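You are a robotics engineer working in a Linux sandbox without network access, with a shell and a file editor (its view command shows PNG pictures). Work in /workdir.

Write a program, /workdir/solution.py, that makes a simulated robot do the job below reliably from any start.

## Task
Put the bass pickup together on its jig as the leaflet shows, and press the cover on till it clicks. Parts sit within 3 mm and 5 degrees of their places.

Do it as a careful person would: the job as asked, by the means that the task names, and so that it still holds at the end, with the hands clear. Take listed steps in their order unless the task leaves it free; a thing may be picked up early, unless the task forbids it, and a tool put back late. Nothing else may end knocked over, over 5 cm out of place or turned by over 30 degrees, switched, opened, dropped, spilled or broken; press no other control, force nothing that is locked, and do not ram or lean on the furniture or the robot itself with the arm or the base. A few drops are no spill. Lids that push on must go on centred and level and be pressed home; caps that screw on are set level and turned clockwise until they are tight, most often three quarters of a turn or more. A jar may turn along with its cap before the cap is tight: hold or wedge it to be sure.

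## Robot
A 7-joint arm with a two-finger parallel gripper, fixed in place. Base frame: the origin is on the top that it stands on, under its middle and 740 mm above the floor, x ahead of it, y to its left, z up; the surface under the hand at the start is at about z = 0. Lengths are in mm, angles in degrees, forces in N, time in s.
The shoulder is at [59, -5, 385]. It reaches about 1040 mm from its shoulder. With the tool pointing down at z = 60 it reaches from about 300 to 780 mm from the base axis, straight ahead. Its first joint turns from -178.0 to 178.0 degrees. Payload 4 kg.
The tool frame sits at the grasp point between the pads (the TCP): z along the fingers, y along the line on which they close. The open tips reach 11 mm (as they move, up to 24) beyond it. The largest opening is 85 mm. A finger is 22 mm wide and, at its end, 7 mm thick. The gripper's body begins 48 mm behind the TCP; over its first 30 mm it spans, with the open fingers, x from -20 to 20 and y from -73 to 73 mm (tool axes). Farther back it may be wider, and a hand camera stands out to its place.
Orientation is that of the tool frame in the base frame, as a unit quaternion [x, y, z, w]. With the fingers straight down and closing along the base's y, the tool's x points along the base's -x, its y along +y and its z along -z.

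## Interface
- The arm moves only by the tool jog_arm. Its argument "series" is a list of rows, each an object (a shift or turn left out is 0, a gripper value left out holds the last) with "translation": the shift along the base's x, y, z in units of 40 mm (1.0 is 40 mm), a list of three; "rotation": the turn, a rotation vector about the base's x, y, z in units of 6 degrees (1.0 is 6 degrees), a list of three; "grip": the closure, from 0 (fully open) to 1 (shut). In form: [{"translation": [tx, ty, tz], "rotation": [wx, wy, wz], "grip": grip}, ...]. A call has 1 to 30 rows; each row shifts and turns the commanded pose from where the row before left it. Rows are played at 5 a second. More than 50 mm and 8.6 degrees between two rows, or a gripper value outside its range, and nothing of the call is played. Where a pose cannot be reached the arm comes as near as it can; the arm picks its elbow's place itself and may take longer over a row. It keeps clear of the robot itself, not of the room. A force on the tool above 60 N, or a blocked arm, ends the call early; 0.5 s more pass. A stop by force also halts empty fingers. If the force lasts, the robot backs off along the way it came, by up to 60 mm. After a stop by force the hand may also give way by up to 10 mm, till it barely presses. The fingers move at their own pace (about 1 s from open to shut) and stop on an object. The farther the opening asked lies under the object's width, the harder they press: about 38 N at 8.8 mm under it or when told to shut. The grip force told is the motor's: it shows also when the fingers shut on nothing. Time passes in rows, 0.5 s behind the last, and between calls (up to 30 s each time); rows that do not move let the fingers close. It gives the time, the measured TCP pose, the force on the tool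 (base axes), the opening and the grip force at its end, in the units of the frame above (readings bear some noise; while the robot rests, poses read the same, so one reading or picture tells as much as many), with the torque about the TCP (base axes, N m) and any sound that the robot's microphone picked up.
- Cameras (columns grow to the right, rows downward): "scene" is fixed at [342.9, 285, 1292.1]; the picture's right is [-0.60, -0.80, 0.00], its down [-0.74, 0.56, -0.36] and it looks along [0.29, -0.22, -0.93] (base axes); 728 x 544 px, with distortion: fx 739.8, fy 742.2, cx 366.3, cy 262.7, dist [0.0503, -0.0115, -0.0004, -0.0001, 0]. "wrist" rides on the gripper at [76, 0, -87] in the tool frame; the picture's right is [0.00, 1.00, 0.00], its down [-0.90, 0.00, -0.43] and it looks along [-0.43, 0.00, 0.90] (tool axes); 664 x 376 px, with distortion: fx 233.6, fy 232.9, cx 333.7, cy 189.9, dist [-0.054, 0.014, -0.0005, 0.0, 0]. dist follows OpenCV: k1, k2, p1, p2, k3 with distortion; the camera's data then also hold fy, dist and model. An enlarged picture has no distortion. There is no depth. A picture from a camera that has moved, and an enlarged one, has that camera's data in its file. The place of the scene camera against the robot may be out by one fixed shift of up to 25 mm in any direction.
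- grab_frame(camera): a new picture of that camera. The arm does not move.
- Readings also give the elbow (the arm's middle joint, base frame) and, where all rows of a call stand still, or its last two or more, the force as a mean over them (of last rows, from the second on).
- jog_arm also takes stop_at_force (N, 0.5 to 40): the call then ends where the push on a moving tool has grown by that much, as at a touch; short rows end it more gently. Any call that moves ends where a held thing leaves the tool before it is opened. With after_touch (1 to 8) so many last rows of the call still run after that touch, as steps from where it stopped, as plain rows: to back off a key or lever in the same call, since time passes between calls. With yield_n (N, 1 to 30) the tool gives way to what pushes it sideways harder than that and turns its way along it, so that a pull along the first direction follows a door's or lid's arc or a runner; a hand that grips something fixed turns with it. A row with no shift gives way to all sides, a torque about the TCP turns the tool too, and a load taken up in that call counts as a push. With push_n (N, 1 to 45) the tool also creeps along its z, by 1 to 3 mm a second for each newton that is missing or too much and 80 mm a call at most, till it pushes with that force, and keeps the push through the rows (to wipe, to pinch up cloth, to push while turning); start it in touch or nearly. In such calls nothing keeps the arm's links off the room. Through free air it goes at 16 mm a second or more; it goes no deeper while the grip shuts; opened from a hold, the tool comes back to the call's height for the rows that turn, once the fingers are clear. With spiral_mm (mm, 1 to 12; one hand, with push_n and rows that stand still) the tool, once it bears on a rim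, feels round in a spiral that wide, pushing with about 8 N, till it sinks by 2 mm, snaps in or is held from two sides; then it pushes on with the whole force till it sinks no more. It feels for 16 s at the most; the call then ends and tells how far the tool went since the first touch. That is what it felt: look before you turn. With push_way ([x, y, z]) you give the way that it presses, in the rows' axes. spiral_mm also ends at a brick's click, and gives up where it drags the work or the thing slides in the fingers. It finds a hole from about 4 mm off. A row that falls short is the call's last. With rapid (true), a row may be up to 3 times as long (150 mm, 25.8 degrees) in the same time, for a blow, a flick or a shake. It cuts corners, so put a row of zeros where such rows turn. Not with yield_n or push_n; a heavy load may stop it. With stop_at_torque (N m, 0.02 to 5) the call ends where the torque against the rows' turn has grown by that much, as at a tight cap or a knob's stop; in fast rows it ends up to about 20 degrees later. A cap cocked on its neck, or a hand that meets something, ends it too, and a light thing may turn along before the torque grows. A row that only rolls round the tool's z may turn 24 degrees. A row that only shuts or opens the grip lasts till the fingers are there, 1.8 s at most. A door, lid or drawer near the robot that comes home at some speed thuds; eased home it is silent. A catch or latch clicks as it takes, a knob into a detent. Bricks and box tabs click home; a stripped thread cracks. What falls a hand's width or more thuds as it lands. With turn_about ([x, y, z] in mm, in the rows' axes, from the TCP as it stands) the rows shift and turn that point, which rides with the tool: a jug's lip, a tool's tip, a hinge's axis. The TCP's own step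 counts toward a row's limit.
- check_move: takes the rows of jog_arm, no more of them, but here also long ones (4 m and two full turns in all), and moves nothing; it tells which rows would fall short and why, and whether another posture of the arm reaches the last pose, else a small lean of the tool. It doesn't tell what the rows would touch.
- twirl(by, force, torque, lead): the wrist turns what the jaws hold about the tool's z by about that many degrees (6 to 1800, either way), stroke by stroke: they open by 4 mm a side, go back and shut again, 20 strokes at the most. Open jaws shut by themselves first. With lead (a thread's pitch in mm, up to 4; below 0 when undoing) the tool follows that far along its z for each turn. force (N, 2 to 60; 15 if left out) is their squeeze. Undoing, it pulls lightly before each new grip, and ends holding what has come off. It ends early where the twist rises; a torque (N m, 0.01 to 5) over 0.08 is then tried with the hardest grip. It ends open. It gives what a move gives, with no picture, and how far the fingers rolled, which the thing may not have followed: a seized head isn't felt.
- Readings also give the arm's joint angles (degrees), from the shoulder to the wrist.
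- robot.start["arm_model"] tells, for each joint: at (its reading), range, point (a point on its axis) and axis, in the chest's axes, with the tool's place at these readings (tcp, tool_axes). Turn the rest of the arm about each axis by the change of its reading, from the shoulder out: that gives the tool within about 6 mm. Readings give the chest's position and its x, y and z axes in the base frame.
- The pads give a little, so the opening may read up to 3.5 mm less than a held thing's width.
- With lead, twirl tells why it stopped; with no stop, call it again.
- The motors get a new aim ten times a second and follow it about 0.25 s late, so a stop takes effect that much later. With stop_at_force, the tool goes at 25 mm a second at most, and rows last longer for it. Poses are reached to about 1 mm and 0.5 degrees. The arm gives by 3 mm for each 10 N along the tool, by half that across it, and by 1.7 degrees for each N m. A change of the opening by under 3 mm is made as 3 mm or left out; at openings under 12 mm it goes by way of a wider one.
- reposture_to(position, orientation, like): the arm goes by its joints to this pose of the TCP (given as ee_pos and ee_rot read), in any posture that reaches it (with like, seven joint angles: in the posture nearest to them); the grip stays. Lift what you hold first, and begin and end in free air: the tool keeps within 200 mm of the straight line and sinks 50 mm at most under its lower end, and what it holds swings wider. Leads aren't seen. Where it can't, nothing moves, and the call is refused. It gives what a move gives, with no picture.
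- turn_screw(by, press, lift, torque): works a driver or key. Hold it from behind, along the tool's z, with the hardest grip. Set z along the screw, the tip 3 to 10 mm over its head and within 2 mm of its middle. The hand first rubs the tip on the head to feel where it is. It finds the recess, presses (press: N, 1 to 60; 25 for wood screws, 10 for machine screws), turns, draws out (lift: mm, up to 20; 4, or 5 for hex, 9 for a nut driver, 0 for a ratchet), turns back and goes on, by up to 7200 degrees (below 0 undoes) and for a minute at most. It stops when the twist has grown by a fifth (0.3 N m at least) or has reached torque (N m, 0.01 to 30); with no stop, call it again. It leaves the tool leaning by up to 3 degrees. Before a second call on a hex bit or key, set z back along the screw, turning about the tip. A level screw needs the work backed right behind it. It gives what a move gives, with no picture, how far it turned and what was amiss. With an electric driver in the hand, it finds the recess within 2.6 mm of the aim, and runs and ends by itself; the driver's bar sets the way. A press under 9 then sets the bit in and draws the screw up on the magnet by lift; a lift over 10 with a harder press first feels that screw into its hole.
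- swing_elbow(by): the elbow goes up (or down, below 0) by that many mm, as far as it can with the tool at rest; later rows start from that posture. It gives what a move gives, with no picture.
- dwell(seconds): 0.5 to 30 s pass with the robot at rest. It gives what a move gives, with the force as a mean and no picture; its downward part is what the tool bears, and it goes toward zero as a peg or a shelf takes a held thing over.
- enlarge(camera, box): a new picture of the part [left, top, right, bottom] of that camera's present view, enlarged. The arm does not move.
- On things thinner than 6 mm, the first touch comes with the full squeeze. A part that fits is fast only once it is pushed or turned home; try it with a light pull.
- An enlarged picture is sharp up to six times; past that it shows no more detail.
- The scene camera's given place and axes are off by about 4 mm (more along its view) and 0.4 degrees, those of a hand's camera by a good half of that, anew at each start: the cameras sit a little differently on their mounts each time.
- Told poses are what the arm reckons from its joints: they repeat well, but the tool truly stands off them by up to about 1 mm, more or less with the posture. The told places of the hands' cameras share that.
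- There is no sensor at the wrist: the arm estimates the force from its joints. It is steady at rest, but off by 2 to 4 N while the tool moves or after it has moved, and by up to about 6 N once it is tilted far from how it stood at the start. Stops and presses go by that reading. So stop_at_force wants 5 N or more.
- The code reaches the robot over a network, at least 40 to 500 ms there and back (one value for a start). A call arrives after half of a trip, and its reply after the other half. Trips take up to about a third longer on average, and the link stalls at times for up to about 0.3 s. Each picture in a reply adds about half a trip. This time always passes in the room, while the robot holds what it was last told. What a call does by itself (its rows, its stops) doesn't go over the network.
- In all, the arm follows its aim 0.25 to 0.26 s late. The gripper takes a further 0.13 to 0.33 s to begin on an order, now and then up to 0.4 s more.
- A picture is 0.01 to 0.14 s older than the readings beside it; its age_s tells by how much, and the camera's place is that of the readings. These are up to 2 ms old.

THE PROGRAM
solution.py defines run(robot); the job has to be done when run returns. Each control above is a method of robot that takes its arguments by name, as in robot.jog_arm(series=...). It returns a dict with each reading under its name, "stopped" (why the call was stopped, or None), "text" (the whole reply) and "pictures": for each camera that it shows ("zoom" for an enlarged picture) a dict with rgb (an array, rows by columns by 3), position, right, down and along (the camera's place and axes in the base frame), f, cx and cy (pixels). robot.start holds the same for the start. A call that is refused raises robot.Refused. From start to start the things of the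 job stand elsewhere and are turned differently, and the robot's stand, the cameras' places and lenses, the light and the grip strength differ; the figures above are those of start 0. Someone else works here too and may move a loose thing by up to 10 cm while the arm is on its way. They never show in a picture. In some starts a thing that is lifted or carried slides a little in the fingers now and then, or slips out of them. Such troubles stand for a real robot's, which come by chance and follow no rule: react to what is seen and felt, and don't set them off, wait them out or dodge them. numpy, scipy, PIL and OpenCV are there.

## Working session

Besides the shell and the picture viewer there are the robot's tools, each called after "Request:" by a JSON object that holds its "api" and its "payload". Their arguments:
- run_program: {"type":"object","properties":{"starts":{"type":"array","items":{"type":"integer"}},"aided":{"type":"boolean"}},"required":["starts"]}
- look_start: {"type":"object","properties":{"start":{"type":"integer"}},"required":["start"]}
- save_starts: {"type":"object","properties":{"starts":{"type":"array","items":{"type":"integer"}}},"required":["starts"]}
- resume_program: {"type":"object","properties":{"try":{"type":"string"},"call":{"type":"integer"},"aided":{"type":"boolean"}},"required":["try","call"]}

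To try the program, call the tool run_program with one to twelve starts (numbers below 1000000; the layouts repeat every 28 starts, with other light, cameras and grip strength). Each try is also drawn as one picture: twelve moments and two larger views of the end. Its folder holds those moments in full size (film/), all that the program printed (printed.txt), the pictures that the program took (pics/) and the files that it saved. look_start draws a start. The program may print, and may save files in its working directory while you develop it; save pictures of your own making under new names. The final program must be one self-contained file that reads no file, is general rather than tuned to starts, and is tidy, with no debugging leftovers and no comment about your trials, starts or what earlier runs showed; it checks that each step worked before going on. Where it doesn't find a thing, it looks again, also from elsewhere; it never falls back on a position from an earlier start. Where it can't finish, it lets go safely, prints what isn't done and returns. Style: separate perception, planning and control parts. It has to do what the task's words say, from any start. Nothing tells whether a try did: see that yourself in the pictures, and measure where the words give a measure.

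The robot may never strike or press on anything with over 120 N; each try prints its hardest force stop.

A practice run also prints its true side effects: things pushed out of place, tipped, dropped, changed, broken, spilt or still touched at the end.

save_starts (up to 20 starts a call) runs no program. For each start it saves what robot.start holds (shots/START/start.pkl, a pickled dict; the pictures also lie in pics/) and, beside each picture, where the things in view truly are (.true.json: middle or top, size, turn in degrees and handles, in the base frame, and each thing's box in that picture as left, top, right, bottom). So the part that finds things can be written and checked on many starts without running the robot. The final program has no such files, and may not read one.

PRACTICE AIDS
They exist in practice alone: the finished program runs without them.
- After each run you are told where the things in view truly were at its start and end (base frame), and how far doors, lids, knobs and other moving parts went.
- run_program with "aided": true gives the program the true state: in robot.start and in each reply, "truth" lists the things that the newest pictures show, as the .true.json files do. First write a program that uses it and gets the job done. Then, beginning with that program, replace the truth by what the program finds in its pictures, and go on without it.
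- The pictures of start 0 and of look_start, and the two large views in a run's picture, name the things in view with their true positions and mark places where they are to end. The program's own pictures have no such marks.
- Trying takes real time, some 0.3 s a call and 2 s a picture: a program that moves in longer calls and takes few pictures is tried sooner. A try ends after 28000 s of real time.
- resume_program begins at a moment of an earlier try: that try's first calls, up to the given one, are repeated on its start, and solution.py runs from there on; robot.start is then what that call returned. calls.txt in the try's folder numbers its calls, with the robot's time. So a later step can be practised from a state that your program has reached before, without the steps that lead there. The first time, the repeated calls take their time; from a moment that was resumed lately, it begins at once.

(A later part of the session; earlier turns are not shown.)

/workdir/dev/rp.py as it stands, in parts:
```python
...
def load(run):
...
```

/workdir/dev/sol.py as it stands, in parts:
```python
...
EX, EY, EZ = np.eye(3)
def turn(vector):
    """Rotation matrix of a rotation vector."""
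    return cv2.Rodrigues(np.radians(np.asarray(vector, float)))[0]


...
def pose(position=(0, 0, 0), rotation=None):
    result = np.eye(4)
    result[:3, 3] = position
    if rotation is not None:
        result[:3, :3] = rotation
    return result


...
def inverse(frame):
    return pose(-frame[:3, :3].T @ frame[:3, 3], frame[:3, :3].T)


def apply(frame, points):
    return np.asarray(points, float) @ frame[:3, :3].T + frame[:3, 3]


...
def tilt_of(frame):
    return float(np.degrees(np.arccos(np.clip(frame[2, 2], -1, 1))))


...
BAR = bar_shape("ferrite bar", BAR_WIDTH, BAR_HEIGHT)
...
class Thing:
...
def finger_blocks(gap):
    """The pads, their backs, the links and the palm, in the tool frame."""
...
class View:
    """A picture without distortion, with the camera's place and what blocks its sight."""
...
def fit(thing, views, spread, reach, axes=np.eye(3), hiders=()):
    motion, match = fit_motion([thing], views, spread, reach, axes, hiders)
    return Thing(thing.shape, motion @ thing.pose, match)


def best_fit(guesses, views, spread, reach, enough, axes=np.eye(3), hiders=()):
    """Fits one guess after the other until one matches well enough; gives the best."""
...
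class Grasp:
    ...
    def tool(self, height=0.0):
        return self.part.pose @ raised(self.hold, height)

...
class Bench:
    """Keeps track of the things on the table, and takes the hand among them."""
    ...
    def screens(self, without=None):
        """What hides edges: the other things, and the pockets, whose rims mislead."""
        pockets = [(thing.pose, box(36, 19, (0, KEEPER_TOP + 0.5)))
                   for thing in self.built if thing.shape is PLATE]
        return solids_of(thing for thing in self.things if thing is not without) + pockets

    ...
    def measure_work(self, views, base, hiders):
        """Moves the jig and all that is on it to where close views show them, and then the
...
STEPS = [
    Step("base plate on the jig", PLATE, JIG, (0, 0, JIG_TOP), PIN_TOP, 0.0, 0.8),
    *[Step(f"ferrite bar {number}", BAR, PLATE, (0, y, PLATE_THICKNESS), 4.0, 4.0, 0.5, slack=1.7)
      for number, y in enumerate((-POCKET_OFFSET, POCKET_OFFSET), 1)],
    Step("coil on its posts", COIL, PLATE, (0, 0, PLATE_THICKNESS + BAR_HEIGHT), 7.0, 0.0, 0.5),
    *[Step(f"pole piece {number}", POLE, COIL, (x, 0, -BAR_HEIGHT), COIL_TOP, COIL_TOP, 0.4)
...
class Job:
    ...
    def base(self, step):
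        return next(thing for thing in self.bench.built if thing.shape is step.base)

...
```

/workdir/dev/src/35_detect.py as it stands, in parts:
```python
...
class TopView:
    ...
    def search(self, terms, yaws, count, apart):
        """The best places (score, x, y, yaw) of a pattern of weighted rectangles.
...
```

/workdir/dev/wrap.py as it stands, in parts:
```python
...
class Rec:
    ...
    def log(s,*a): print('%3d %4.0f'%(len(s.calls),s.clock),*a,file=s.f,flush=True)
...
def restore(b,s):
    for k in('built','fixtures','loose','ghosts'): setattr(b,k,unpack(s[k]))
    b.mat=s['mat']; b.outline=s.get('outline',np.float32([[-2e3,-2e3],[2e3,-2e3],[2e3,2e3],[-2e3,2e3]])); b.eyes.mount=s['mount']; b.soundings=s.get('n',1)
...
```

```bash
cd /workdir && grep -m1 survey runs/053_start222/log.txt;  grep -n -A28 "===== ferrite bar 2" runs/053_start222/log.txt | cut -c1-190; echo; sed -n '/===== ferrite bar 2/,/===== coil/p' runs/053_start217/log.txt | cut -c1-200
```

```text
 26   80 survey mat 101 jig(595,-139,0 t0 m0.97) leaf(584,-205,0 t62 m0.92) part(782,-46,0 t0 m0.77) dril(415,25,0 t0 m0.72) base(551,3,0 t1 m0.98) coil(222,24,0 t0 m0.80) cove(406,-96,0 t0 m0.97) ferr(779,9,11 t2 m0.95) ferr(781,-26,13 t30 m0.89) pole(647,45,0 t0 m0.73) pole(648,-23,0 t0 m0.78) pole(668,82,0 t0 m0.78) pole(558,-62,0 t0 m0.83)
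25:104  196 ===== ferrite bar 2
26-105  196 choose ferrite bar on its edge grip 0 end None cost 1.4 open 70 polar [721.  -3.  38.  94.  -5.  15.]
27-110  208 look_again ferrite bar on its edge [781.2 -31.8  11.9] y3 t0.0 m0.83 | e[ 0.2 -0.8 -1.1] y0 t0 [14.0, 22.0] mv 5.3
28-111  208 choose ferrite bar on its edge grip 0 end None cost 1.5 open 70 polar [721.  -2.  35.  95.   0. -15.]
29-115  215 look_again ferrite bar on its edge [781.2 -31.5  12. ] y3 t0.0 m0.82 | e[ 0.2 -0.5 -1. ] y0 t0 [14.0, 22.0] mv 0.4
30-121  223 feel -0.4 off [-0.8  0.1] F [-1.3, -1.3, 1.3]
31-123  226 shut gap 56.0 force 34.4
32-131  244 feel 5.0 off [0.2 0.7] F [0.4, -0.7, 0.3]
33-131  244 park [511.   1.  21. -46.  -0.  49.]
34-146  265 search [580.   4.   6.] -> ferrite bar on its edge [577.2   5.6  -0.4] y45 t0.0 m0.92 | e[-0.7 -0.4 -0.4] y-1 t90 [0.0, 10.0]
35-147  265 choose ferrite bar on its edge grip 0 end None cost 0.4 open 70 polar [523.  -0.  23. -45.  -0. -15.]
36-153  282 look_again ferrite bar on its edge [576.9   5.4  -0.4] y45 t0.0 m0.85 | e[-1.1 -0.6 -0.4] y-1 t90 [0.0, 10.0] mv 0.4
37-159  291 feel -0.1 off [-0.3  0.5] F [-0.9, -2.2, 1.6]
38-161  294 shut gap 56.0 force 34.8
39-170  317 feel 5.2 off [ 0.1 -0.4] F [1.3, -2.9, 1.0]
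40-170  317 park [321. -47.  21.  92.  -0.  49.]
41-188  349 search [ 288. -225.    6.] -> ferrite bar [ 286.5 -227.5   -0. ] y135 t0.0 m0.83 | e[ 0.5 -0.5 -0. ] y0 t180 [0.0, 8.0]
42-190  363 choose ferrite bar grip 0 end -180 cost 4.1 open 22 polar [307. -45.  28.   0.  -0.  10.]
43-194  371 look_again ferrite bar [ 286.3 -226.9   -0.2] y135 t0.0 m0.85 | e[ 0.3  0.1 -0.2] y0 t180 [0.0, 8.0] mv 0.6
44-203  384 feel -0.2 off [0.3 0.1] F [-0.5, 0.2, 0.8]
45-205  386 shut gap 10.0 force 34.8
46-210  399 look_at_hold m0.94 d[0. 0. 0.] r[-0.  0.  0.] | exy [ 0.1 -0.3] foot 35.5 vs [36.0, 44.0] t180
47-214  404 lower 1.7 at [-2.47  0.84  3.05] r[ 0.1 -0.1  0. ]
48-215  406 wipe want [-0.  -4.8  0. ] went [ 0.7 -2.1 -1.5] F [0.8, 1.8, 8.6]
49-216  407 lower 0.2 at [-1.82 -1.08  1.52] r[ 0.2 -0.   0.2]
50-218  410 wipe want [ 5.2 -0.   0. ] went [2.8 0.2 0. ] F [-4.8, 0.8, 9.9]
51-231  430 inspect m0.85 [ 0.45 -0.38 -0.12] r[ 0. -0. -0.]
52-231  430 check True pla[20, 37] bar[22, 30] bar[22, 30]
53-231  430 ===== coil on its posts

283  612 ===== ferrite bar 2
284  612 choose ferrite bar grip 1 end None cost 11.4 open 22 polar [606.   2.  30.  11. -15.  -0.]
290  630 look_again ferrite bar [667.   12.7   0.1] y13 t0.0 m0.89 | e[0.  0.7 0.1] y-0 t180 [0.0, 8.0] mv 0.3
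296  640 feel -0.0 off [-0.3  0.7] F [1.4, -1.1, -1.6]
298  643 shut gap 0.0 force 23.3
300  646 PRINT ferrite bar 2: the fingers did not close well on the ferrite bar
312  665 search [667.  13.   4.] -> 
315  665 choose ferrite bar grip 0 end 0 cost 0.5 open 22 polar [465. -18.  65.  19.  -7.   6.]
321  690 look_again ferrite bar on its edge [ 508.4 -139.9   52.1] y0 t32.9 m0.61 | e[12.4 13.8 30.3] y0 t0 [22.0, 30.0] mv 16.2
324  690 choose ferrite bar on its edge grip 0 end None cost 1.7 open 70 polar [468. -16.  75. -73.  -0.  23.]
332  716 look_again ferrite bar on its edge [ 506.7 -141.9   46.4] y-0 t21.2 m0.67 | e[10.6 10.9 25. ] y-0 t0 [22.0, 30.0] mv 6.3
335  716 choose ferrite bar on its edge grip 0 end None cost 1.7 open 70 polar [467. -17.  71. -73.   2.  11.]
341  732 look_again GONE ferrite bar on its edge [ 506.7 -141.9   46.4] y-0 t21.2 m0.86 | e[10.6 10.9 25. ] y-0 t0 [22.0, 30.0]
429 1019 survey mat 165 jig(495,-139,0 t0 m0.99) base(495,-139,20 t0 m0.00) ferr(496,-151,22 t0 m0.00) leaf(464,-283,1 t62 m0.93) part(680,-73,0 t0 m0.84) dril(288,-27,0 t0 m0.69) coil(156,-83,0 t0 m0
429 1019 search [ 507. -140.   51.] -> 
432 1019 choose ferrite bar on its edge grip 2 end None cost 5.4 open 70 polar [613.  -0.  31. -82.   2. -32.]
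439 1039 look_again ferrite bar on its edge [669.4  -0.5  -1.8] y8 t0.0 m0.84 | e[ 0.4  1.5 -0.8] y0 t180 [0.0, 8.0] mv 7.6
443 1039 choose ferrite bar on its edge grip DRAG [-3. 21.  0.] end None cost 3.6 open 0 polar [603.   1.  33. -52.  -0.   5.]
449 1058 look_again ferrite bar on its edge [669.5  -1.   -1.5] y8 t0.0 m0.87 | e[ 0.5  1.  -0.5] y0 t180 [0.0, 8.0] mv 0.6
451 1062 shut gap 0.0 force 25.4
455 1069 feel 2.5 off [ 0.4 -0.4] F [0.8, -1.9, 2.5]
456 1073 wipe want [-3.  20.8  0. ] went [-3.5 21.1 -5.2] F [2.5, -2.1, -2.8]
468 1094 search [670.  -1.   3.] -> ferrite bar on its edge [668.7   5.4  -0.3] y11 t0.0 m0.89 | e[-0.3  0.4 -0.3] y-0 t90 [0.0, 10.0]
469 1094 choose ferrite bar on its edge grip 1 end None cost 16.2 open 22 polar [610.   1.  30.   9. -17.  -5.]
475 1112 look_again ferrite bar on its edge [669.1   5.1   0.1] y11 t0.0 m0.94 | e[0.1 0.1 0.1] y-0 t90 [0.0, 10.0] mv 0.7
481 1123 feel 0.5 off [-0.1 -0. ] F [2.1, -1.0, -1.9]
482 1125 EVENT jog_arm stopped in row 1: the held thing left the tool; th | [670.8, 13.1, 33.3] 
483 1126 shut gap 0.0 force 24.9
485 1128 PRINT ferrite bar 2: the fingers did not close well on the ferrite bar on its edge
497 1147 search [669.   5.   5.] -> ferrite bar on its edge [670.4   2.6  -0.4] y7 t0.0 m0.88 | e[ 0.4  0.6 -0.4] y0 t90 [0.0, 10.0]
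500 1147 choose ferrite bar on its edge grip 2 end None cost 6.8 open 70 polar [609.   1.  25. -84.   0.  10.]
506 1168 look_again ferrite bar on its edge [670.4   2.3   0.2] y7 t0.0 m0.93 | e[0.4 0.3 0.2] y0 t90 [0.0, 10.0] mv 0.6
515 1183 feel 0.0 off [-0.5 -0.4] F [2.0, -1.3, -1.7]
517 1186 shut gap 56.2 force 30.2
525 1202 feel 5.1 off [0.2 1. ] F [1.5, -2.3, -0.3]
525 1202 park [448.   0.  27.  -0.  -0.  11.]
539 1224 search [520.   3.   5.] -> ferrite bar on its edge [520.2   2.5  -0.2] y90 t0.0 m0.84 | e[ 0.2  0.5 -0.2] y-0 t90 [0.0, 10.0]
542 1224 choose ferrite bar on its edge grip 0 end None cost 1.1 open 70 polar [467.   0.  23.  -0.  -0. -10.]
548 1242 look_again ferrite bar on its edge [519.9   2.4  -0.2] y90 t0.0 m0.86 | e[-0.1  0.4 -0.2] y0 t90 [0.0, 10.0] mv 0.3
557 1256 feel 0.5 off [-0.3  0. ] F [3.0, -0.6, -1.3]
559 1260 shut gap 56.2 force 30.7
567 1281 feel 5.7 off [-0.7  0.1] F [-0.1, -0.9, 1.9]
567 1281 park [320. -68.  21.  93.  -0.  55.]
582 1307 search [ 191. -292.    7.] -> ferrite bar [ 189.3 -292.9   -0.1] y114 t0.0 m0.81 | e[ 0.3  0.1 -0.1] y-0 t0 [0.0, 8.0]
585 1307 choose ferrite bar grip 0 end -180 cost 1.4 open 22 polar [310. -66.  27.  -0.  -0.  -0.]
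591 1341 look_again ferrite bar [ 188.9 -292.6   -0.3] y114 t0.0 m0.84 | e[-0.1  0.4 -0.3] y-0 t0 [0.0, 8.0] mv 0.6
597 1351 feel -1.1 off [-0.3 -0.2] F [2.1, -1.2, -0.3]
599 1354 shut gap 10.1 force 30.8
604 1369 look_at_hold m0.89 d[ 0.1  0.  -0. ] r[-0. -0.  0.] | exy [ 0.1 -0.6] foot 35.8 vs [36.0, 45.0] t1
608 1376 lower 0.2 at [-2.3   1.67  2.21] r[-0.   0.1 -0.2]
609 1378 wipe want [-0.  -4.8  0. ] went [ 1.2 -2.7 -0.8] F [0.5, 2.8, 7.1]
610 1379 lower -0.6 at [-1.05 -0.99  1.43] r[-0.  -0.   0.1]
612 1383 wipe want [ 5.2 -0.   0. ] went [ 0.3 -0.1  0. ] F [-6.6, 4.6, 12.1]
623 1401 inspect m0.57 [-2.02 -0.18  0.39] r[-0.   0.   0.2]
623 1401 check False pla[20, 37] bar[22, 30] bar[22, 32]
632 1416 search [ 494. -129.   28.] -> ferrite bar [ 494.3 -128.9   23.4] y-0 t4.4 m0.89 | e[0.4 0.4 0.3] y-0 t2 [22.0, 32.0]
638 1432 inspect m0.67 [-1.86 -0.18  0.16] r[ 0.   0.  -0.2]
638 1432 check False pla[20, 37] bar[22, 30] bar[22, 32]
641 1432 choose ferrite bar grip 0 end 0 cost 7.2 open 22 polar [445. -17.  52.  17.  -4.   9.]
647 1446 look_again ferrite bar [ 494.5 -128.2   24.3] y-0 t0.0 m0.97 | e[0.5 0.8 1.3] y-0 t2 [22.0, 32.0] mv 1.2
653 1457 feel -0.4 off [-0.4  0. ] F [2.6, -0.3, 0.0]
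655 1460 shut gap 10.1 force 30.6
659 1463 look_at_hold m0.90 d[0.2 0.  0. ] r[-0.  0.  0.] | exy [ 0.7 -0.6] foot 37.7 vs [35.0, 45.0] t2
663 1470 lower 2.2 at [-1.81  0.93  3.7 ] r[ 0.1 -0.2  0. ]
664 1472 wipe want [-0.  -4.8  0. ] went [ 0.1 -1.6 -1.2] F [1.2, 2.7, 2.2]
665 1474 lower 0.5 at [-1.61 -0.56  2.  ] r[ 0.3 -0.2  0. ]
667 1477 wipe want [ 5.2 -0.   0. ] went [ 2.5  0.3 -0.2] F [-4.4, 3.4, 6.3]
678 1497 inspect m0.78 [ 0.55 -0.38 -0.1 ] r[-0.  -0.  -0.3]
678 1497 check True pla[20, 37] bar[22, 30] bar[22, 30]
678 1497 ===== coil on its posts
```

```bash
cd /workdir && cat dev/barstat.py | head -50; python3 - <<'E'
import glob,re,numpy as np
rows=[]
for f in sorted(glob.glob('/workdir/runs/0[45]*/log.txt')):
    L=open(f).read().split('\n')
    for i,l in enumerate(L):
        m=re.search(r'wipe want \[(.*?)\] went \[(.*?)\] F \[(.*?)\]',l)
        if not m: continue
        w,g=(np.array(m.group(k).split(),float) for k in(1,2)); F=np.array(m.group(3).split(','),float)
        if abs(np.linalg.norm(w)-5.2)>0.15: continue
        nxt=[x for x in L[i+1:i+4] if ' check ' in x]
        ins=[x for x in L[i+1:i+4] if ' inspect ' in x]
        if not nxt: continue
        u=w/np.linalg.norm(w)
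        lo=re.search(r'lower (\S+) at \[(.*?)\]',L[i-1])
        rows.append((round(g@u,1),round(-F@u,1),round(abs(np.cross(u,F)[2]),1),F[2],lo and lo.group(1),lo and lo.group(2),ins[0].split('inspect')[1][:34] if ins else '',nxt[0].split('check')[1][:46],f.split('/')[-2]))
rows.sort(key=lambda r:r[0])
print(len(rows))
for r in rows[:28]: print(*r)
print('...bad elsewhere:')
for r in rows[28:]:
    if 'False' in r[7] or re.search(r'bar\[\d+, 3[1-9]',r[7]): print(*r)
print(np.percentile([r[0] for r in rows],[5,25,50,75,95]))
E
```

```text
import re,glob,sys,numpy as np
for f in sorted(glob.glob('/workdir/runs/*/log.txt')):
    run=f.split('/')[-2]
    if int(run[:3])<int(sys.argv[1]): continue
    step=None; o=''
    for l in open(f):
        if '=====' in l:
            if o: print(run[:3],run[9:],o)
            step=l.split('===== ')[1]; o=''
            continue
        if not step: continue
        n=lambda s:[float(v) for v in re.findall(r'-?\d+\.?\d*',s)]
        if 'plate' in step and ' lower ' in l: pl=n(l.split('lower')[1])[0]
        if 'bar' not in step: continue
        if ' feel ' in l: o+='pl%.1f f%.1f '%(pl,n(l.split('feel')[1])[0])
        if ' look_again ' in l and '| e[' in l: o+='ez%.1f '%n(l.split('| e')[1])[2]
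        if ' lower ' in l: v=n(l.split('lower')[1]); o+='L%.1f(%.1f %.1f %.1f) '%tuple(v[:4])
        if ' wipe ' in l: v=n(l.split('want')[1]); w=np.array(v[:2]); o+='W%.1f,%.1f '%(np.array(v[3:5])@w/np.linalg.norm(w),v[5])
        if ' inspect ' in l: v=n(l.split('inspect')[1]); o+='I%.2f(%.1f %.1f %.1f) '%tuple(v[:4])
        if ' check ' in l: o+=l.split('check ')[1][:1]+' '
109
0.3 6.6 4.6 12.1 -0.6 -1.05 -0.99  1.43  m0.57 [-2.02 -0.18  0.39] r[-0.    False pla[20, 37] bar[22, 30] bar[22, 32] 053_start217
0.5 11.1 1.0 19.7 1.1 -0.21 -0.28  2.41  m0.78 [-0.04  0.12 -0.07] r[-0.    True pla[20, 37] bar[22, 30] 045_start95
0.5 11.0 6.3 16.1 0.7 -0.56 -1.01  1.58  m0.84 [0.11 0.06 0.18] r[-0.  -0.  True pla[20, 37] bar[22, 30] bar[22, 30] 045_start95
0.6 11.8 4.0 16.8 0.7 -0.92 -0.04  1.68  m0.88 [-0.54 -0.51  0.11] r[-0.    True pla[20, 37] bar[22, 30] bar[22, 30] 045_start94
0.6 14.9 2.9 18.4 1.3 -0.36 -0.47  2.48  m0.90 [ 0.4  -0.04  0.1 ] r[ 0.    True pla[20, 37] bar[22, 30] 048_start116
0.6 8.3 7.2 16.4 0.5  1.72 -1.47  1.42  m0.86 [ 0.59 -0.15  0.13] r[-0.    True pla[20, 37] bar[22, 30] bar[22, 30] 052_start181
0.6 9.8 5.9 13.7 1.0 2.02 0.5  2.18  m0.62 [-0.83  0.37  0.11] r[0.  0  True pla[20, 37] bar[22, 32] 053_start201
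0.7 6.6 1.7 9.9 -0.5 -0.14  1.11  1.34  m0.82 [ 0.56 -0.25 -0.02] r[ 0.    True pla[20, 37] bar[22, 30] 043_start85
0.9 12.1 3.1 17.2 0.7 -0.97  0.23  2.22  m0.66 [-0.19  0.   -0.03] r[0.  0  True pla[20, 37] bar[22, 30] 045_start62
1.0 9.6 0.6 6.5 -0.1 -1.05  1.06  0.41  m0.83 [ 0.61 -0.56  0.08] r[ 0.    True pla[20, 37] bar[22, 30] 048_start112
1.0 10.4 3.2 16.9 0.1 -0.8   1.31  1.1   m0.90 [ 0.12  0.38 -0.04] r[-0.    True pla[20, 37] bar[22, 30] 052_start177
1.1 8.6 1.3 7.7 0.1 -0.44  1.    1.22  m0.91 [ 0.4   0.3  -0.22] r[ 0.    True pla[20, 37] bar[22, 30] 045_start90
1.1 7.4 2.6 11.3 0.2 -0.2  -1.26  1.76  m0.83 [ 0.15 -0.42 -0.02] r[-0.    True pla[20, 37] bar[22, 30] bar[22, 30] 052_start179
1.2 8.0 1.6 11.4 0.3 0.12 1.33 1.83  m0.80 [ 0.72 -0.4   0.15] r[-0.    True pla[20, 37] bar[22, 30] 045_start94
1.2 7.4 2.3 12.0 -0.0 -0.64 -1.6   1.04  m0.78 [0.42 0.09 0.02] r[-0.  -0.  True pla[20, 37] bar[22, 30] bar[22, 30] 048_start114
1.2 5.0 3.3 10.5 -0.0 -0.79 -1.21  1.04  m0.79 [0.65 0.02 0.25] r[-0.  -0.  True pla[20, 37] bar[22, 30] bar[22, 30] 052_start168
1.2 8.9 2.4 11.3 0.1 -0.63 -1.43  1.09  m0.88 [ 0.48 -0.27  0.1 ] r[-0.    True pla[20, 37] bar[22, 30] bar[22, 30] 053_start212
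1.3 8.5 6.6 12.3 0.2 -1.12 -0.94  1.09  m0.72 [ 0.4  -0.15  0.07] r[-0. -  True pla[20, 37] bar[22, 30] bar[22, 30] 043_start65
1.3 6.7 3.7 6.6 -0.1 -1.08  0.42  1.46  m0.83 [ 0.51 -0.18  0.13] r[-0.    True pla[20, 37] bar[22, 30] 052_start168
1.4 8.7 2.5 12.2 0.5 -0.59 -1.32  1.48  m0.88 [ 0.28 -0.44 -0.05] r[ 0.    True pla[20, 37] bar[22, 30] bar[22, 30] 045_start62
1.4 9.9 1.3 10.3 0.5 -1.15  1.11  1.6   m0.79 [ 0.67 -0.27  0.2 ] r[-0.    True pla[20, 37] bar[22, 30] 052_start180
1.4 6.2 2.4 9.4 -0.5 -0.63  1.36  0.15  m0.79 [ 0.67  0.28 -0.23] r[ 0.    True pla[20, 37] bar[22, 30] 053_start218
1.5 7.9 0.6 10.8 0.1 -0.18  1.13  1.78  m0.78 [ 0.48 -0.14 -0.07] r[ 0.    True pla[20, 37] bar[22, 30] 043_start65
1.5 9.9 3.3 4.7 -0.1 -2.24 -1.42  0.97  m0.79 [ 0.41 -0.36 -0.18] r[ 0.    True pla[20, 37] bar[22, 30] bar[22, 30] 043_start68
1.5 8.2 3.3 11.2 -0.2 -1.   -0.42  0.95  m0.82 [ 0.6  -0.23 -0.01] r[-0.    True pla[20, 37] bar[22, 30] bar[22, 30] 043_start84
1.5 8.7 3.0 10.6 -0.3 -0.96 -1.19  1.27  m0.84 [ 0.51 -0.03 -0.08] r[-0.    True pla[20, 37] bar[22, 30] bar[22, 30] 048_start112
1.5 6.1 2.9 11.9 0.3 -0.54 -0.66  1.03  m0.98 [ 0.08 -0.4   0.  ] r[-0.    True pla[20, 37] bar[22, 30] bar[22, 30] 052_start177
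1.6 4.2 4.7 7.5 -0.3 0.89 1.02 0.86  m0.89 [-0.27  0.27 -0.28] r[-0.    True pla[20, 37] bar[22, 30] 048_start117
...bad elsewhere:
2.3 9.4 1.9 17.2 0.9  1.47 -0.21  2.02  m0.81 [-0.71  0.03  0.21] r[ 0.    True pla[20, 37] bar[22, 32] bar[22, 30] 053_start201
[0.6  1.6  2.2  2.8  3.36]
```

```bash
cd /workdir && cat > dev/t26.py <<'E'
"""Collects all recorded bar inspections."""
import sys,glob,pickle,re,json
sys.path.insert(0,'/workdir/dev')
import numpy as np,cv2
from wrap import *
out=[]
for f in sorted(glob.glob('runs/0[345]*/log.txt')):
    d=f[:-8]
    if int(d[5:8])<36: continue
    L=open(f).read().split('\n'); step=None; todo=[]
    for i,l in enumerate(L):
        if '=====' in l: step=l.split('===== ')[1]; at=int(l.split()[0])
        if step and 'bar' in step and ' inspect ' in l and ' check ' in L[i+1]: todo.append((step,at,int(l.split()[0]),l,L[i+1]))
    if not todo: continue
    try: start,calls=pickle.load(open(d+'/rec.pkl','rb')); states=pickle.load(open(d+'/states.pkl','rb'))
    except Exception as e: continue
    tool0=pose(start['ee_pos'],Rotation.from_quat(start['ee_rot']).as_matrix())
    told=inverse(tool0)@View(calls[0][2]['pictures']['wrist']).pose
    for step,at,n,l,chk in todo:
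        if at not in states: continue
        pics=[]; k=n-1
        while k>n-9 and len(pics)<3:
            if calls[k][0]=='enlarge': pics.insert(0,calls[k][2])
            elif calls[k][0]=='jog_arm' and calls[k+1][0]!='enlarge' : break
            k-=1
        tr=pics[-1].get('truth') or []
        out.append(dict(run=d[5:],step=step,state=states[at],told=told,pics=[{k:p[k] for k in('pictures','ee_pos','finger_gap')} for p in pics],log=l,chk=chk,truth=tr))
pickle.dump(out,open('dev/barins.pkl','wb')); print(len(out),np.bincount([len(o['pics']) for o in out]))
print([t for t in out[-1]['truth'] if 'bar' in t['name']])
E
python3 dev/t26.py; nproc
```

```text
2Traceback (most recent call last):
  File "/workdir/dev/t26.py", line 27, in <module>
    out.append(dict(run=d[5:],step=step,state=states[at],told=told,pics=[{k:p[k] for k in('pictures','ee_pos','finger_gap')} for p in pics],log=l,chk=chk,truth=tr))
                                                                            ~^^^
KeyError: 'ee_pos'
```

```bash
cd /workdir && python3 - <<'E'
s=open('dev/t26.py').read()
s=s.replace("pics.insert(0,calls[k][2])","pics.insert(0,dict(calls[k-1][2],**calls[k][2]))")
open('dev/t26.py','w').write(s)
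E
python3 dev/t26.py
```

```text
133 [  0   0   1 132]
[{'name': 'ferrite bar', 'centre': [596.0, -129.0, 26.0], 'size': [56.0, 10.0, 8.0], 'yaw': 180.0, 'tilt': 180, 'foot_top_z': [22.0, 30.0]}, {'name': 'ferrite bar', 'centre': [596.0, -152.0, 26.0], 'size': [56.0, 10.0, 8.0], 'yaw': -180.0, 'tilt': 0, 'foot_top_z': [22.0, 30.0]}]
```

```bash
cd /workdir && cat > dev/t27.py <<'E'
import sys,glob,pickle,re,json
sys.path.insert(0,'/workdir/dev')
import numpy as np,cv2
from wrap import *
data=pickle.load(open('dev/barins.pkl','rb'))
def setup(o):
    b=Bench(None,type('E',(),{})()); restore(b,o['state']); views=[]
    for p in o['pics']:
        v=View(p['pictures']['zoom']); v.tool=pose(p['ee_pos'],(v.pose@inverse(o['told']))[:3,:3]); v.pose=v.tool@o['state']['mount']
        v.hiders=[(v.tool,k) for k in finger_blocks(p['finger_gap'])]; views.append(v)
    step=[s for s in STEPS if s.title==o['step']][0]; base=b.built[1]
    b.measure_work(views,base,Thing(BAR,base.pose@pose(step.place)).solids)
    return b,views,base.pose@pose(step.place)
def truth(o,seat):
    c=[t for t in o['truth'] if 'bar' in t['name'] and np.linalg.norm(np.array(t['centre'])[:2]-seat[:2,3])<9]
    return (c[0]['foot_top_z'],c[0]['tilt']) if c else None
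if __name__=='__main__':
  res=[]
  for o in data:
    b,views,seat=setup(o); hiders=b.screens(); ax=seat[:3,:3]
    part=fit(Thing(BAR,seat),views,(2,2,2,2,2,2),4.0,ax,hiders)
    level=best_fit([Thing(BAR,seat@pose(s*EX)) for s in(0,-.8,.8)],views,(2,2,.3,.01,.01,2),1.6,.9,ax,hiders)
    rides=[fit(Thing(BAR,seat@pose((end*d,0,1.0),turn((0,-end*2.0,0)))),views,(1,2,.3,.01,.01,2),1.6,ax,hiders) for end in(-1,1) for d in(1.6,2.8)]
    ride=max(rides,key=lambda t:t.match); x=lambda t:apply(inverse(seat),t.pose[:3,3])
    res.append((level.match-ride.match,o['run'],o['step'][-1],truth(o,seat),'level %.2f %s'%(level.match,x(level).round(1)),'ride %.2f %s'%(ride.match,x(ride).round(1)),'free %.2f %s t%.1f'%(part.match,x(part).round(1),tilt_of(part.pose)),o['chk'].split()[3]))
  for r in sorted(res,key=lambda r:r[0])[:45]: print('%.2f'%r[0],*r[1:])
  print('--- other bad')
  for r in sorted(res,key=lambda r:r[0])[45:]:
      if r[3] is None or r[3][0]!=[22,30]: print('%.2f'%r[0],*r[1:])
E
time python3 dev/t27.py
```

```text
-0.29 053_start217 2 ([22.0, 32.0], 2) level 0.67 [-1.8 -0.2  0.2] ride 0.97 [-1.4 -0.2  0.8] free 0.74 [-0.8 -0.3  1. ] t3.8 False
-0.21 053_start201 1 ([22.0, 32.0], 2) level 0.61 [-0.8  0.4  0.1] ride 0.82 [2.1 0.3 1.2] free 0.71 [0.4 0.3 1.6] t5.6 True
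-0.20 053_start217 2 ([22.0, 32.0], 2) level 0.56 [-2.  -0.2  0.4] ride 0.76 [-1.4 -0.2  0.9] free 0.69 [ 0.1 -0.5  1.7] t5.2 False
-0.18 048_start113 1 None level 0.56 [ 1.8 -0.1  0. ] ride 0.74 [ 2.3 -0.1  1.2] free 0.58 [ 1.7 -0.4 -0.2] t0.3 False
-0.15 036_start35 1 ([22.0, 32.0], 2) level 0.58 [-0.8  0.4  0.2] ride 0.73 [-3.   0.5  0.9] free 0.83 [-3.7  0.5  1.1] t0.2 False
-0.14 045_start88 1 ([22.0, 30.0], 0) level 0.71 [ 0.8 -0.6  0.1] ride 0.85 [ 1.1 -0.4  1.1] free 0.84 [ 1.5 -0.3  1.1] t1.2 True
-0.13 052_start26 2 ([22.0, 30.0], 0) level 0.75 [ 0.2 -0.3 -0.4] ride 0.88 [0.9 0.4 1. ] free 0.75 [-0.2 -0.3 -1. ] t0.1 True
-0.10 045_start91 1 ([22.0, 30.0], 0) level 0.77 [-0.6  0.3 -0.2] ride 0.87 [-1.2 -0.2  1.2] free 0.93 [-0.5  0.4 -0.3] t0.3 True
-0.10 036_start36 1 ([22.0, 30.0], 0) level 0.79 [ 0.6 -0.1 -0. ] ride 0.88 [ 1.2 -0.1  1.1] free 0.88 [ 2.2 -0.3  1.6] t2.3 False
-0.09 053_start217 2 ([22.0, 30.0], 0) level 0.78 [ 0.6 -0.4 -0.1] ride 0.88 [1.1 0.1 1.2] free 0.84 [1.6 0.  1.1] t2.7 True
-0.08 043_start65 2 ([22.0, 30.0], 0) level 0.72 [ 0.4 -0.1  0.1] ride 0.80 [ 0.9 -0.1  1. ] free 0.81 [1.5 0.1 1.1] t3.0 True
-0.07 043_start64 2 ([22.0, 30.0], 0) level 0.76 [ 0.7 -0.2  0.2] ride 0.84 [ 1.2 -0.2  1.1] free 0.87 [ 2.2 -0.4  1.7] t2.5 True
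-0.07 048_start114 2 ([22.0, 30.0], 0) level 0.78 [0.4 0.1 0. ] ride 0.85 [0.8 0.1 1.1] free 0.73 [ 0.6 -0.4 -0.1] t1.4 True
-0.07 048_start113 2 ([22.0, 30.0], 0) level 0.81 [ 0.5  0.  -0.2] ride 0.87 [0.9 0.4 1. ] free 0.79 [1.1 0.3 0.4] t1.9 True
-0.06 045_start94 1 ([22.0, 30.0], 0) level 0.77 [ 1.  -0.4  0.3] ride 0.83 [ 1.2 -0.4  1. ] free 0.87 [ 1.6 -0.3  1.1] t1.1 True
-0.06 043_start63 2 ([22.0, 30.0], 0) level 0.75 [-0.6  0.1  0. ] ride 0.81 [-1.1  0.2  1.1] free 0.84 [-2.   0.3  1.3] t2.2 True
-0.05 048_start117 2 ([22.0, 30.0], 0) level 0.76 [-0.5  0.4  0. ] ride 0.81 [-1.4  0.2  1.3] free 0.83 [-1.2  0.1  1.1] t1.2 True
-0.04 048_start117 2 None level 0.66 [-1.   0.5  0.1] ride 0.70 [-2.9  0.3  0.9] free 0.76 [-3.   0.5  0.1] t1.6 False
-0.04 043_start66 1 ([22.0, 30.0], 0) level 0.78 [ 0.3  0.  -0.1] ride 0.82 [ 0.8 -0.1  1.1] free 0.86 [ 1.4 -0.5  1.3] t2.3 True
-0.04 050_start49 1 ([22.0, 30.0], 0) level 0.72 [ 0.6 -0.4  0. ] ride 0.76 [ 1.4 -0.4  1.1] free 0.71 [ 1.  -0.2  0.7] t0.3 True
-0.04 043_start68 2 ([22.0, 30.0], 180) level 0.79 [ 0.4 -0.4 -0.2] ride 0.83 [1.2 0.2 1.1] free 0.80 [ 0.4 -0.3 -0.3] t0.4 True
-0.04 043_start63 1 ([22.0, 30.0], 0) level 0.78 [-0.7  0.1  0.1] ride 0.81 [-1.1 -0.   1.1] free 0.78 [-1.6  0.   0.5] t2.8 True
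-0.03 052_start22 2 ([22.0, 30.0], 0) level 0.88 [ 0.4  0.1 -0.2] ride 0.91 [0.9 0.4 0.9] free 0.89 [1.3 0.3 0.5] t3.0 True
-0.03 037_start37 1 ([22.0, 30.0], 0) level 0.83 [ 0.2 -0.3  0.1] ride 0.86 [ 0.7 -0.3  1.1] free 0.83 [ 1.6 -0.5  1.7] t2.5 True
-0.03 048_start116 1 None level 0.55 [ 1.5 -1.  -0.1] ride 0.59 [ 3.4 -0.7  1. ] free 0.67 [ 3.5 -1.  -0.1] t0.5 False
-0.03 036_start39 2 ([22.0, 30.0], 0) level 0.78 [ 0.7 -0.3  0. ] ride 0.82 [ 1.  -0.   1.1] free 0.84 [1.5 0.1 1.6] t0.4 True
-0.03 045_start90 2 ([22.0, 30.0], 0) level 0.86 [ 0.5 -0.2  0.1] ride 0.89 [ 0.9 -0.1  1.1] free 0.86 [ 1.6 -0.2  1.4] t1.9 True
-0.03 052_start22 1 ([22.0, 30.0], 0) level 0.81 [ 0.5  0.2 -0.2] ride 0.84 [ 1.1 -0.3  1.1] free 0.81 [ 2.1 -0.4  1.5] t2.3 True
-0.03 036_start32 1 ([22.0, 30.0], 0) level 0.80 [ 0.4  0.1 -0.1] ride 0.82 [ 1.  -0.2  1.1] free 0.84 [ 1.6 -0.5  1.5] t1.7 True
-0.02 045_start88 2 ([22.0, 30.0], 0) level 0.76 [0.9 0.2 0.2] ride 0.78 [1.1 0.3 1. ] free 0.86 [1.4 0.4 1. ] t0.9 True
-0.02 052_start26 1 ([22.0, 30.0], 0) level 0.76 [ 0.5 -0.3 -0.1] ride 0.78 [1.3 0.5 1.1] free 0.80 [1.2 0.5 1.1] t1.1 True
-0.02 036_start39 1 ([22.0, 30.0], 0) level 0.81 [ 0.4  0.4 -0.1] ride 0.83 [0.8 0.  1.1] free 0.82 [ 1.5 -0.1  1.4] t1.9 True
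-0.02 045_start95 2 ([22.0, 30.0], 0) level 0.84 [0.1 0.1 0.2] ride 0.85 [0.3 0.  1. ] free 0.86 [0.2 0.1 0.6] t0.8 True
-0.01 052_start170 1 ([22.0, 30.0], 0) level 0.76 [ 0.7 -0.3  0.2] ride 0.77 [ 1.1 -0.5  1.2] free 0.73 [ 1.7 -0.1  0.9] t3.0 True
-0.01 053_start218 1 ([22.0, 30.0], 0) level 0.87 [ 0.8  0.  -0. ] ride 0.89 [ 1.2 -0.2  1.1] free 0.91 [ 2.  -0.3  1.3] t2.6 True
-0.01 043_start65 1 ([22.0, 30.0], 0) level 0.78 [ 0.5 -0.1 -0.1] ride 0.79 [ 1.  -0.3  1.1] free 0.80 [ 1.8 -0.5  1.7] t2.3 True
-0.01 043_start85 1 ([22.0, 30.0], 0) level 0.82 [ 0.6 -0.3 -0. ] ride 0.83 [ 1.3 -0.3  1.3] free 0.78 [ 1.3 -0.1  0.6] t0.9 True
-0.01 048_start117 1 ([22.0, 30.0], 0) level 0.89 [-0.3  0.3 -0.3] ride 0.90 [-1.1 -0.4  1.2] free 0.89 [-0.2  0.2 -0.4] t0.7 True
-0.01 043_start84 2 ([22.0, 30.0], 0) level 0.82 [ 0.6 -0.2 -0. ] ride 0.83 [1.1 0.2 1.2] free 0.84 [ 1.7 -0.   0.7] t3.2 True
-0.01 053_start212 2 ([22.0, 30.0], 0) level 0.88 [ 0.5 -0.3  0.1] ride 0.89 [ 0.9 -0.   1.1] free 0.90 [ 1.5 -0.   1.2] t2.1 True
-0.01 052_start179 2 ([22.0, 30.0], 0) level 0.83 [ 0.1 -0.4 -0. ] ride 0.84 [ 0.4 -0.3  0.8] free 0.89 [ 0.3 -0.4  0.2] t1.3 True
-0.01 039_start61 2 ([22.0, 30.0], 0) level 0.70 [-0.5  0.1 -0. ] ride 0.71 [-1.4  0.3  1.1] free 0.71 [-0.5  0.1 -0. ] t0.3 True
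-0.00 052_start168 2 ([22.0, 30.0], 0) level 0.80 [0.6 0.  0.2] ride 0.80 [1. 0. 1.] free 0.82 [1.7 0.  1. ] t3.0 True
-0.00 045_start95 1 ([22.0, 30.0], 0) level 0.74 [ 0.2 -0.5  0.3] ride 0.74 [ 0.4 -0.4  1.2] free 0.81 [ 0.5 -0.3  1.1] t0.5 True
-0.00 052_start172 2 ([22.0, 30.0], 0) level 0.88 [ 0.5 -0.5 -0.1] ride 0.88 [ 0.8 -0.2  1.1] free 0.84 [ 1.2 -0.1  1.4] t1.2 True
--- other bad
0.01 036_start35 1 ([22.0, 36.0], 27) level 0.51 [-0.4 -0.6 -0.1] ride 0.50 [-3.  -0.1  0.9] free 0.51 [-4.4  0.5  2.1] t1.3 False
0.10 048_start116 1 None level 0.82 [ 2.1 -0.2 -0. ] ride 0.72 [ 2.4 -0.2  0.9] free 0.64 [ 3.8 -1.1  3.6] t1.2 False
real	2m11.784s
user	2m11.033s
sys	0m0.415s
```

```bash
cd /workdir && cat > dev/t28.py <<'E'
from t27 import *
res=[]
for o in data:
    b,views,seat=setup(o); hiders=b.screens(); ax=seat[:3,:3]
    level=best_fit([Thing(BAR,seat@pose(s*EX)) for s in(0,-.8,.8)],views,(2,2,.3,.01,.01,2),1.6,.9,ax,hiders)
    end=-np.sign(views[-1].tool[:3,0]@seat[:3,0])
    ride=best_fit([Thing(BAR,seat@pose((end*d,0,1.0),turn((0,-end*2.0,0)))) for d in(1.6,2.8)],views,(1,2,.3,.01,.01,2),1.6,.9,ax,hiders)
    x=lambda t:apply(inverse(seat),t.pose[:3,3])*(-end,1,1)
    res.append((level.match-ride.match,o['run'],o['step'][-1],truth(o,seat),'level %.2f %s'%(level.match,x(level).round(1)),'ride %.2f %s'%(ride.match,x(ride).round(1)),o['chk'].split()[3]))
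for r in sorted(res,key=lambda r:r[0])[:24]: print('%.2f'%r[0],*r[1:])
print(np.percentile([r[0] for r in res],[10,25,50,75]))
E
PYTHONPATH=dev python3 dev/t28.py
```

```text
Traceback (most recent call last):
  File "/workdir/dev/t28.py", line 1, in <module>
    from t27 import *
  File "/workdir/dev/t27.py", line 3, in <module>
    import numpy as np,cv2
ModuleNotFoundError: No module named 'cv2'
```

```bash
cd /workdir && python3 dev/t28.py
```

```text
-0.29 053_start217 2 ([22.0, 32.0], 2) level 0.67 [-1.8 -0.2  0.2] ride 0.97 [-1.4 -0.2  0.8] False
-0.21 053_start201 1 ([22.0, 32.0], 2) level 0.61 [0.8 0.4 0.1] ride 0.82 [-2.1  0.3  1.2] True
-0.19 053_start217 2 ([22.0, 32.0], 2) level 0.56 [-2.  -0.2  0.4] ride 0.75 [-1.3 -0.2  0.9] False
-0.01 052_start179 2 ([22.0, 30.0], 0) level 0.83 [ 0.1 -0.4 -0. ] ride 0.84 [ 0.4 -0.3  0.8] True
0.02 036_start35 1 ([22.0, 32.0], 2) level 0.58 [0.8 0.4 0.2] ride 0.56 [-2.   0.4  1.1] False
0.11 045_start62 1 ([22.0, 30.0], 0) level 0.67 [-0.3  0.  -0.1] ride 0.56 [-0.9 -0.5  1. ] True
0.13 048_start113 1 None level 0.56 [ 1.8 -0.1  0. ] ride 0.43 [-1.6 -0.   1.1] False
0.14 045_start94 1 ([22.0, 30.0], 0) level 0.77 [ 1.  -0.4  0.3] ride 0.63 [-1.7 -0.5  1. ] True
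0.16 036_start35 1 ([22.0, 36.0], 27) level 0.51 [ 0.4 -0.6 -0.1] ride 0.35 [-1.3 -0.1  0.9] False
0.17 048_start117 2 None level 0.66 [1.  0.5 0.1] ride 0.49 [-2.9  0.3  0.9] False
0.17 048_start116 1 None level 0.55 [ 1.5 -1.  -0.1] ride 0.38 [-1.4 -0.6  1.1] False
0.19 037_start37 1 ([22.0, 30.0], 0) level 0.83 [ 0.2 -0.3  0.1] ride 0.63 [-0.3 -0.4  0.9] True
0.19 043_start64 1 ([22.0, 30.0], 0) level 0.76 [ 0.9 -0.3  0.2] ride 0.57 [-0.4 -0.3  0.9] True
0.20 045_start95 1 ([22.0, 30.0], 0) level 0.74 [ 0.2 -0.5  0.3] ride 0.54 [-0.5 -0.5  1. ] True
0.22 048_start117 2 ([22.0, 30.0], 0) level 0.76 [0.5 0.4 0. ] ride 0.54 [-0.   0.2  0.9] True
0.22 052_start168 1 ([22.0, 30.0], 0) level 0.83 [ 0.5 -0.2  0.1] ride 0.61 [ 0.  -0.1  0.9] True
0.22 045_start88 1 ([22.0, 30.0], 0) level 0.71 [ 0.8 -0.6  0.1] ride 0.48 [-3.3 -0.4  1. ] True
0.23 045_start95 2 ([22.0, 30.0], 0) level 0.84 [0.1 0.1 0.2] ride 0.61 [-0.2  0.1  0.9] True
0.24 039_start61 2 ([22.0, 30.0], 0) level 0.70 [ 0.5  0.1 -0. ] ride 0.46 [-3.   0.   0.8] True
0.24 043_start63 2 ([22.0, 30.0], 0) level 0.75 [0.6 0.1 0. ] ride 0.51 [-1.9  0.2  1. ] True
0.25 045_start93 1 ([22.0, 30.0], 0) level 0.79 [ 0.7 -0.4  0.1] ride 0.55 [-1.7 -0.6  1. ] True
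0.26 052_start26 2 ([22.0, 30.0], 0) level 0.75 [ 0.2 -0.3 -0.4] ride 0.49 [-1.2  0.3  1. ] True
0.26 052_start181 2 ([22.0, 30.0], 0) level 0.87 [-0.6 -0.1  0.1] ride 0.61 [-1.1 -0.1  1. ] True
0.26 043_start64 2 ([22.0, 30.0], 0) level 0.76 [ 0.7 -0.2  0.2] ride 0.50 [-1.9 -0.2  1. ] True
[0.2  0.27 0.34 0.4 ]
```

```bash
cd /workdir && grep -h "look_again ferrite bar" runs/0[45]*/log.txt runs/03[6-9]*/log.txt | python3 -c "
import sys,re,collections,numpy as np
c=collections.defaultdict(list)
for l in sys.stdin:
    m=re.search(r'\| e\[(.*?)\] y\S+ t(\d+) \[(.*?),',l)
    if not m: continue
    t=int(m.group(2)); e=np.array(m.group(1).split(),float); edge='on its edge' in l
    tl=float(re.search(r' t(\d+\.\d) ',l).group(1))
    tr='flat' if t<3 or t>177 else 'edge' if 87<t<93 else 'lean'
    c[('edge' if edge else 'flat',tr)].append(e[2])
    if tr!='lean' and (edge!=(tr=='edge') or abs(e[2])>0.9): print(l[:170].strip())
for k,v in c.items(): print(k,len(v),np.percentile(v,[0,5,50,95,100]))
"
```

```text
68  151 look_again ferrite bar [797.7   5.7  18.9] y4 t0.0 m0.74 | e[3.7 1.7 4.9] y-0 t0 [14.0, 22.0] mv 5.6
74  148 look_again ferrite bar on its edge [854.9 -15.   12.7] y144 t11.7 m0.82 | e[-0.5 -0.2 -0.4] y-1 t0 [14.0, 22.0] mv 2.9
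343  679 look_again ferrite bar on its edge [ 224.4 -322.1    1.1] y116 t16.5 m0.73 | e[ 1.  -0.5  1.9] y-1 t0 [0.0, 8.0] mv 2.0
360  701 look_again ferrite bar on its edge [ 224.7 -322.7    2.2] y116 t17.8 m0.68 | e[ 1.2 -1.1  3. ] y-1 t0 [0.0, 8.0] mv 3.8
378  725 look_again ferrite bar [ 221.9 -320.8   -1.9] y117 t0.0 m0.73 | e[-0.1  1.2 -1.9] y-0 t0 [0.0, 8.0] mv 1.7
160  326 look_again ferrite bar [593.2 -89.7  21.6] y-0 t0.0 m0.67 | e[-5.8 12.3 -2.4] y1 t90 [22.0, 34.0] mv 3.8
167  348 look_again ferrite bar on its edge [593.3 -91.4  25.1] y-0 t0.0 m0.66 | e[-5.7 10.6  2.1] y1 t90 [22.0, 34.0] mv 3.9
149  259 look_again ferrite bar [565.8 350.2  20.7] y44 t2.7 m0.67 | e[-19.1 -56.6  -3.3] y12 t90 [20.0, 36.0] mv 2.1
156  273 look_again ferrite bar [564.  349.7  19.9] y45 t0.0 m0.90 | e[-21.  -57.3  -4.1] y13 t90 [20.0, 36.0] mv 2.1
164  291 look_again ferrite bar [564.3 348.9  20.1] y45 t0.0 m0.79 | e[-20.7 -58.1  -3.9] y13 t90 [20.0, 36.0] mv 0.9
201  357 look_again ferrite bar on its edge [584.9 406.4  24. ] y33 t5.1 m0.96 | e[ 0.2 -0.3  1. ] y1 t90 [20.0, 36.0] mv 1.8
100  272 look_again ferrite bar [814.3  -0.3  12.8] y23 t0.0 m0.90 | e[-0.7 -0.3 -1.2] y-0 t0 [14.0, 22.0] mv 1.4
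136  326 look_again ferrite bar [829.2 -37.4  12.2] y23 t0.0 m0.90 | e[-1.8 -0.4 -1.8] y-0 t0 [14.0, 22.0] mv 2.4
73  151 look_again ferrite bar [689.8 -98.1  15. ] y157 t0.0 m1.00 | e[0.8 0.9 1. ] y0 t0 [14.0, 22.0] mv 1.0
117  219 look_again ferrite bar [705.1 -61.1  15. ] y157 t0.0 m0.99 | e[1.1 0.9 1. ] y0 t0 [14.0, 22.0] mv 1.2
321  690 look_again ferrite bar on its edge [ 508.4 -139.9   52.1] y0 t32.9 m0.61 | e[12.4 13.8 30.3] y0 t0 [22.0, 30.0] mv 16.2
332  716 look_again ferrite bar on its edge [ 506.7 -141.9   46.4] y-0 t21.2 m0.67 | e[10.6 10.9 25. ] y-0 t0 [22.0, 30.0] mv 6.3
439 1039 look_again ferrite bar on its edge [669.4  -0.5  -1.8] y8 t0.0 m0.84 | e[ 0.4  1.5 -0.8] y0 t180 [0.0, 8.0] mv 7.6
449 1058 look_again ferrite bar on its edge [669.5  -1.   -1.5] y8 t0.0 m0.87 | e[ 0.5  1.  -0.5] y0 t180 [0.0, 8.0] mv 0.6
647 1446 look_again ferrite bar [ 494.5 -128.2   24.3] y-0 t0.0 m0.97 | e[0.5 0.8 1.3] y-0 t2 [22.0, 32.0] mv 1.2
110  208 look_again ferrite bar on its edge [781.2 -31.8  11.9] y3 t0.0 m0.83 | e[ 0.2 -0.8 -1.1] y0 t0 [14.0, 22.0] mv 5.3
115  215 look_again ferrite bar on its edge [781.2 -31.5  12. ] y3 t0.0 m0.82 | e[ 0.2 -0.5 -1. ] y0 t0 [14.0, 22.0] mv 0.4
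133  228 look_again ferrite bar on its edge [ 647.8 -151.7   22.9] y-0 t0.0 m0.69 | e[ 1.8 -0.7  1.9] y-0 t0 [22.0, 30.0] mv 1.1
113  255 look_again ferrite bar [723.5  43.6  15.2] y163 t0.0 m0.96 | e[ 0.5 -0.4  1.2] y0 t0 [14.0, 22.0] mv 0.8
('flat', 'flat') 166 [-1.9 -0.7  0.   0.7  4.9]
('edge', 'edge') 13 [-0.4  -0.34  0.1   1.44  2.1 ]
('flat', 'lean') 2 [-0.2   -0.165  0.15   0.465  0.5  ]
('edge', 'flat') 10 [-1.1   -1.055  0.75  27.915 30.3  ]
('flat', 'edge') 4 [-4.1   -4.07  -3.6   -2.535 -2.4  ]
```

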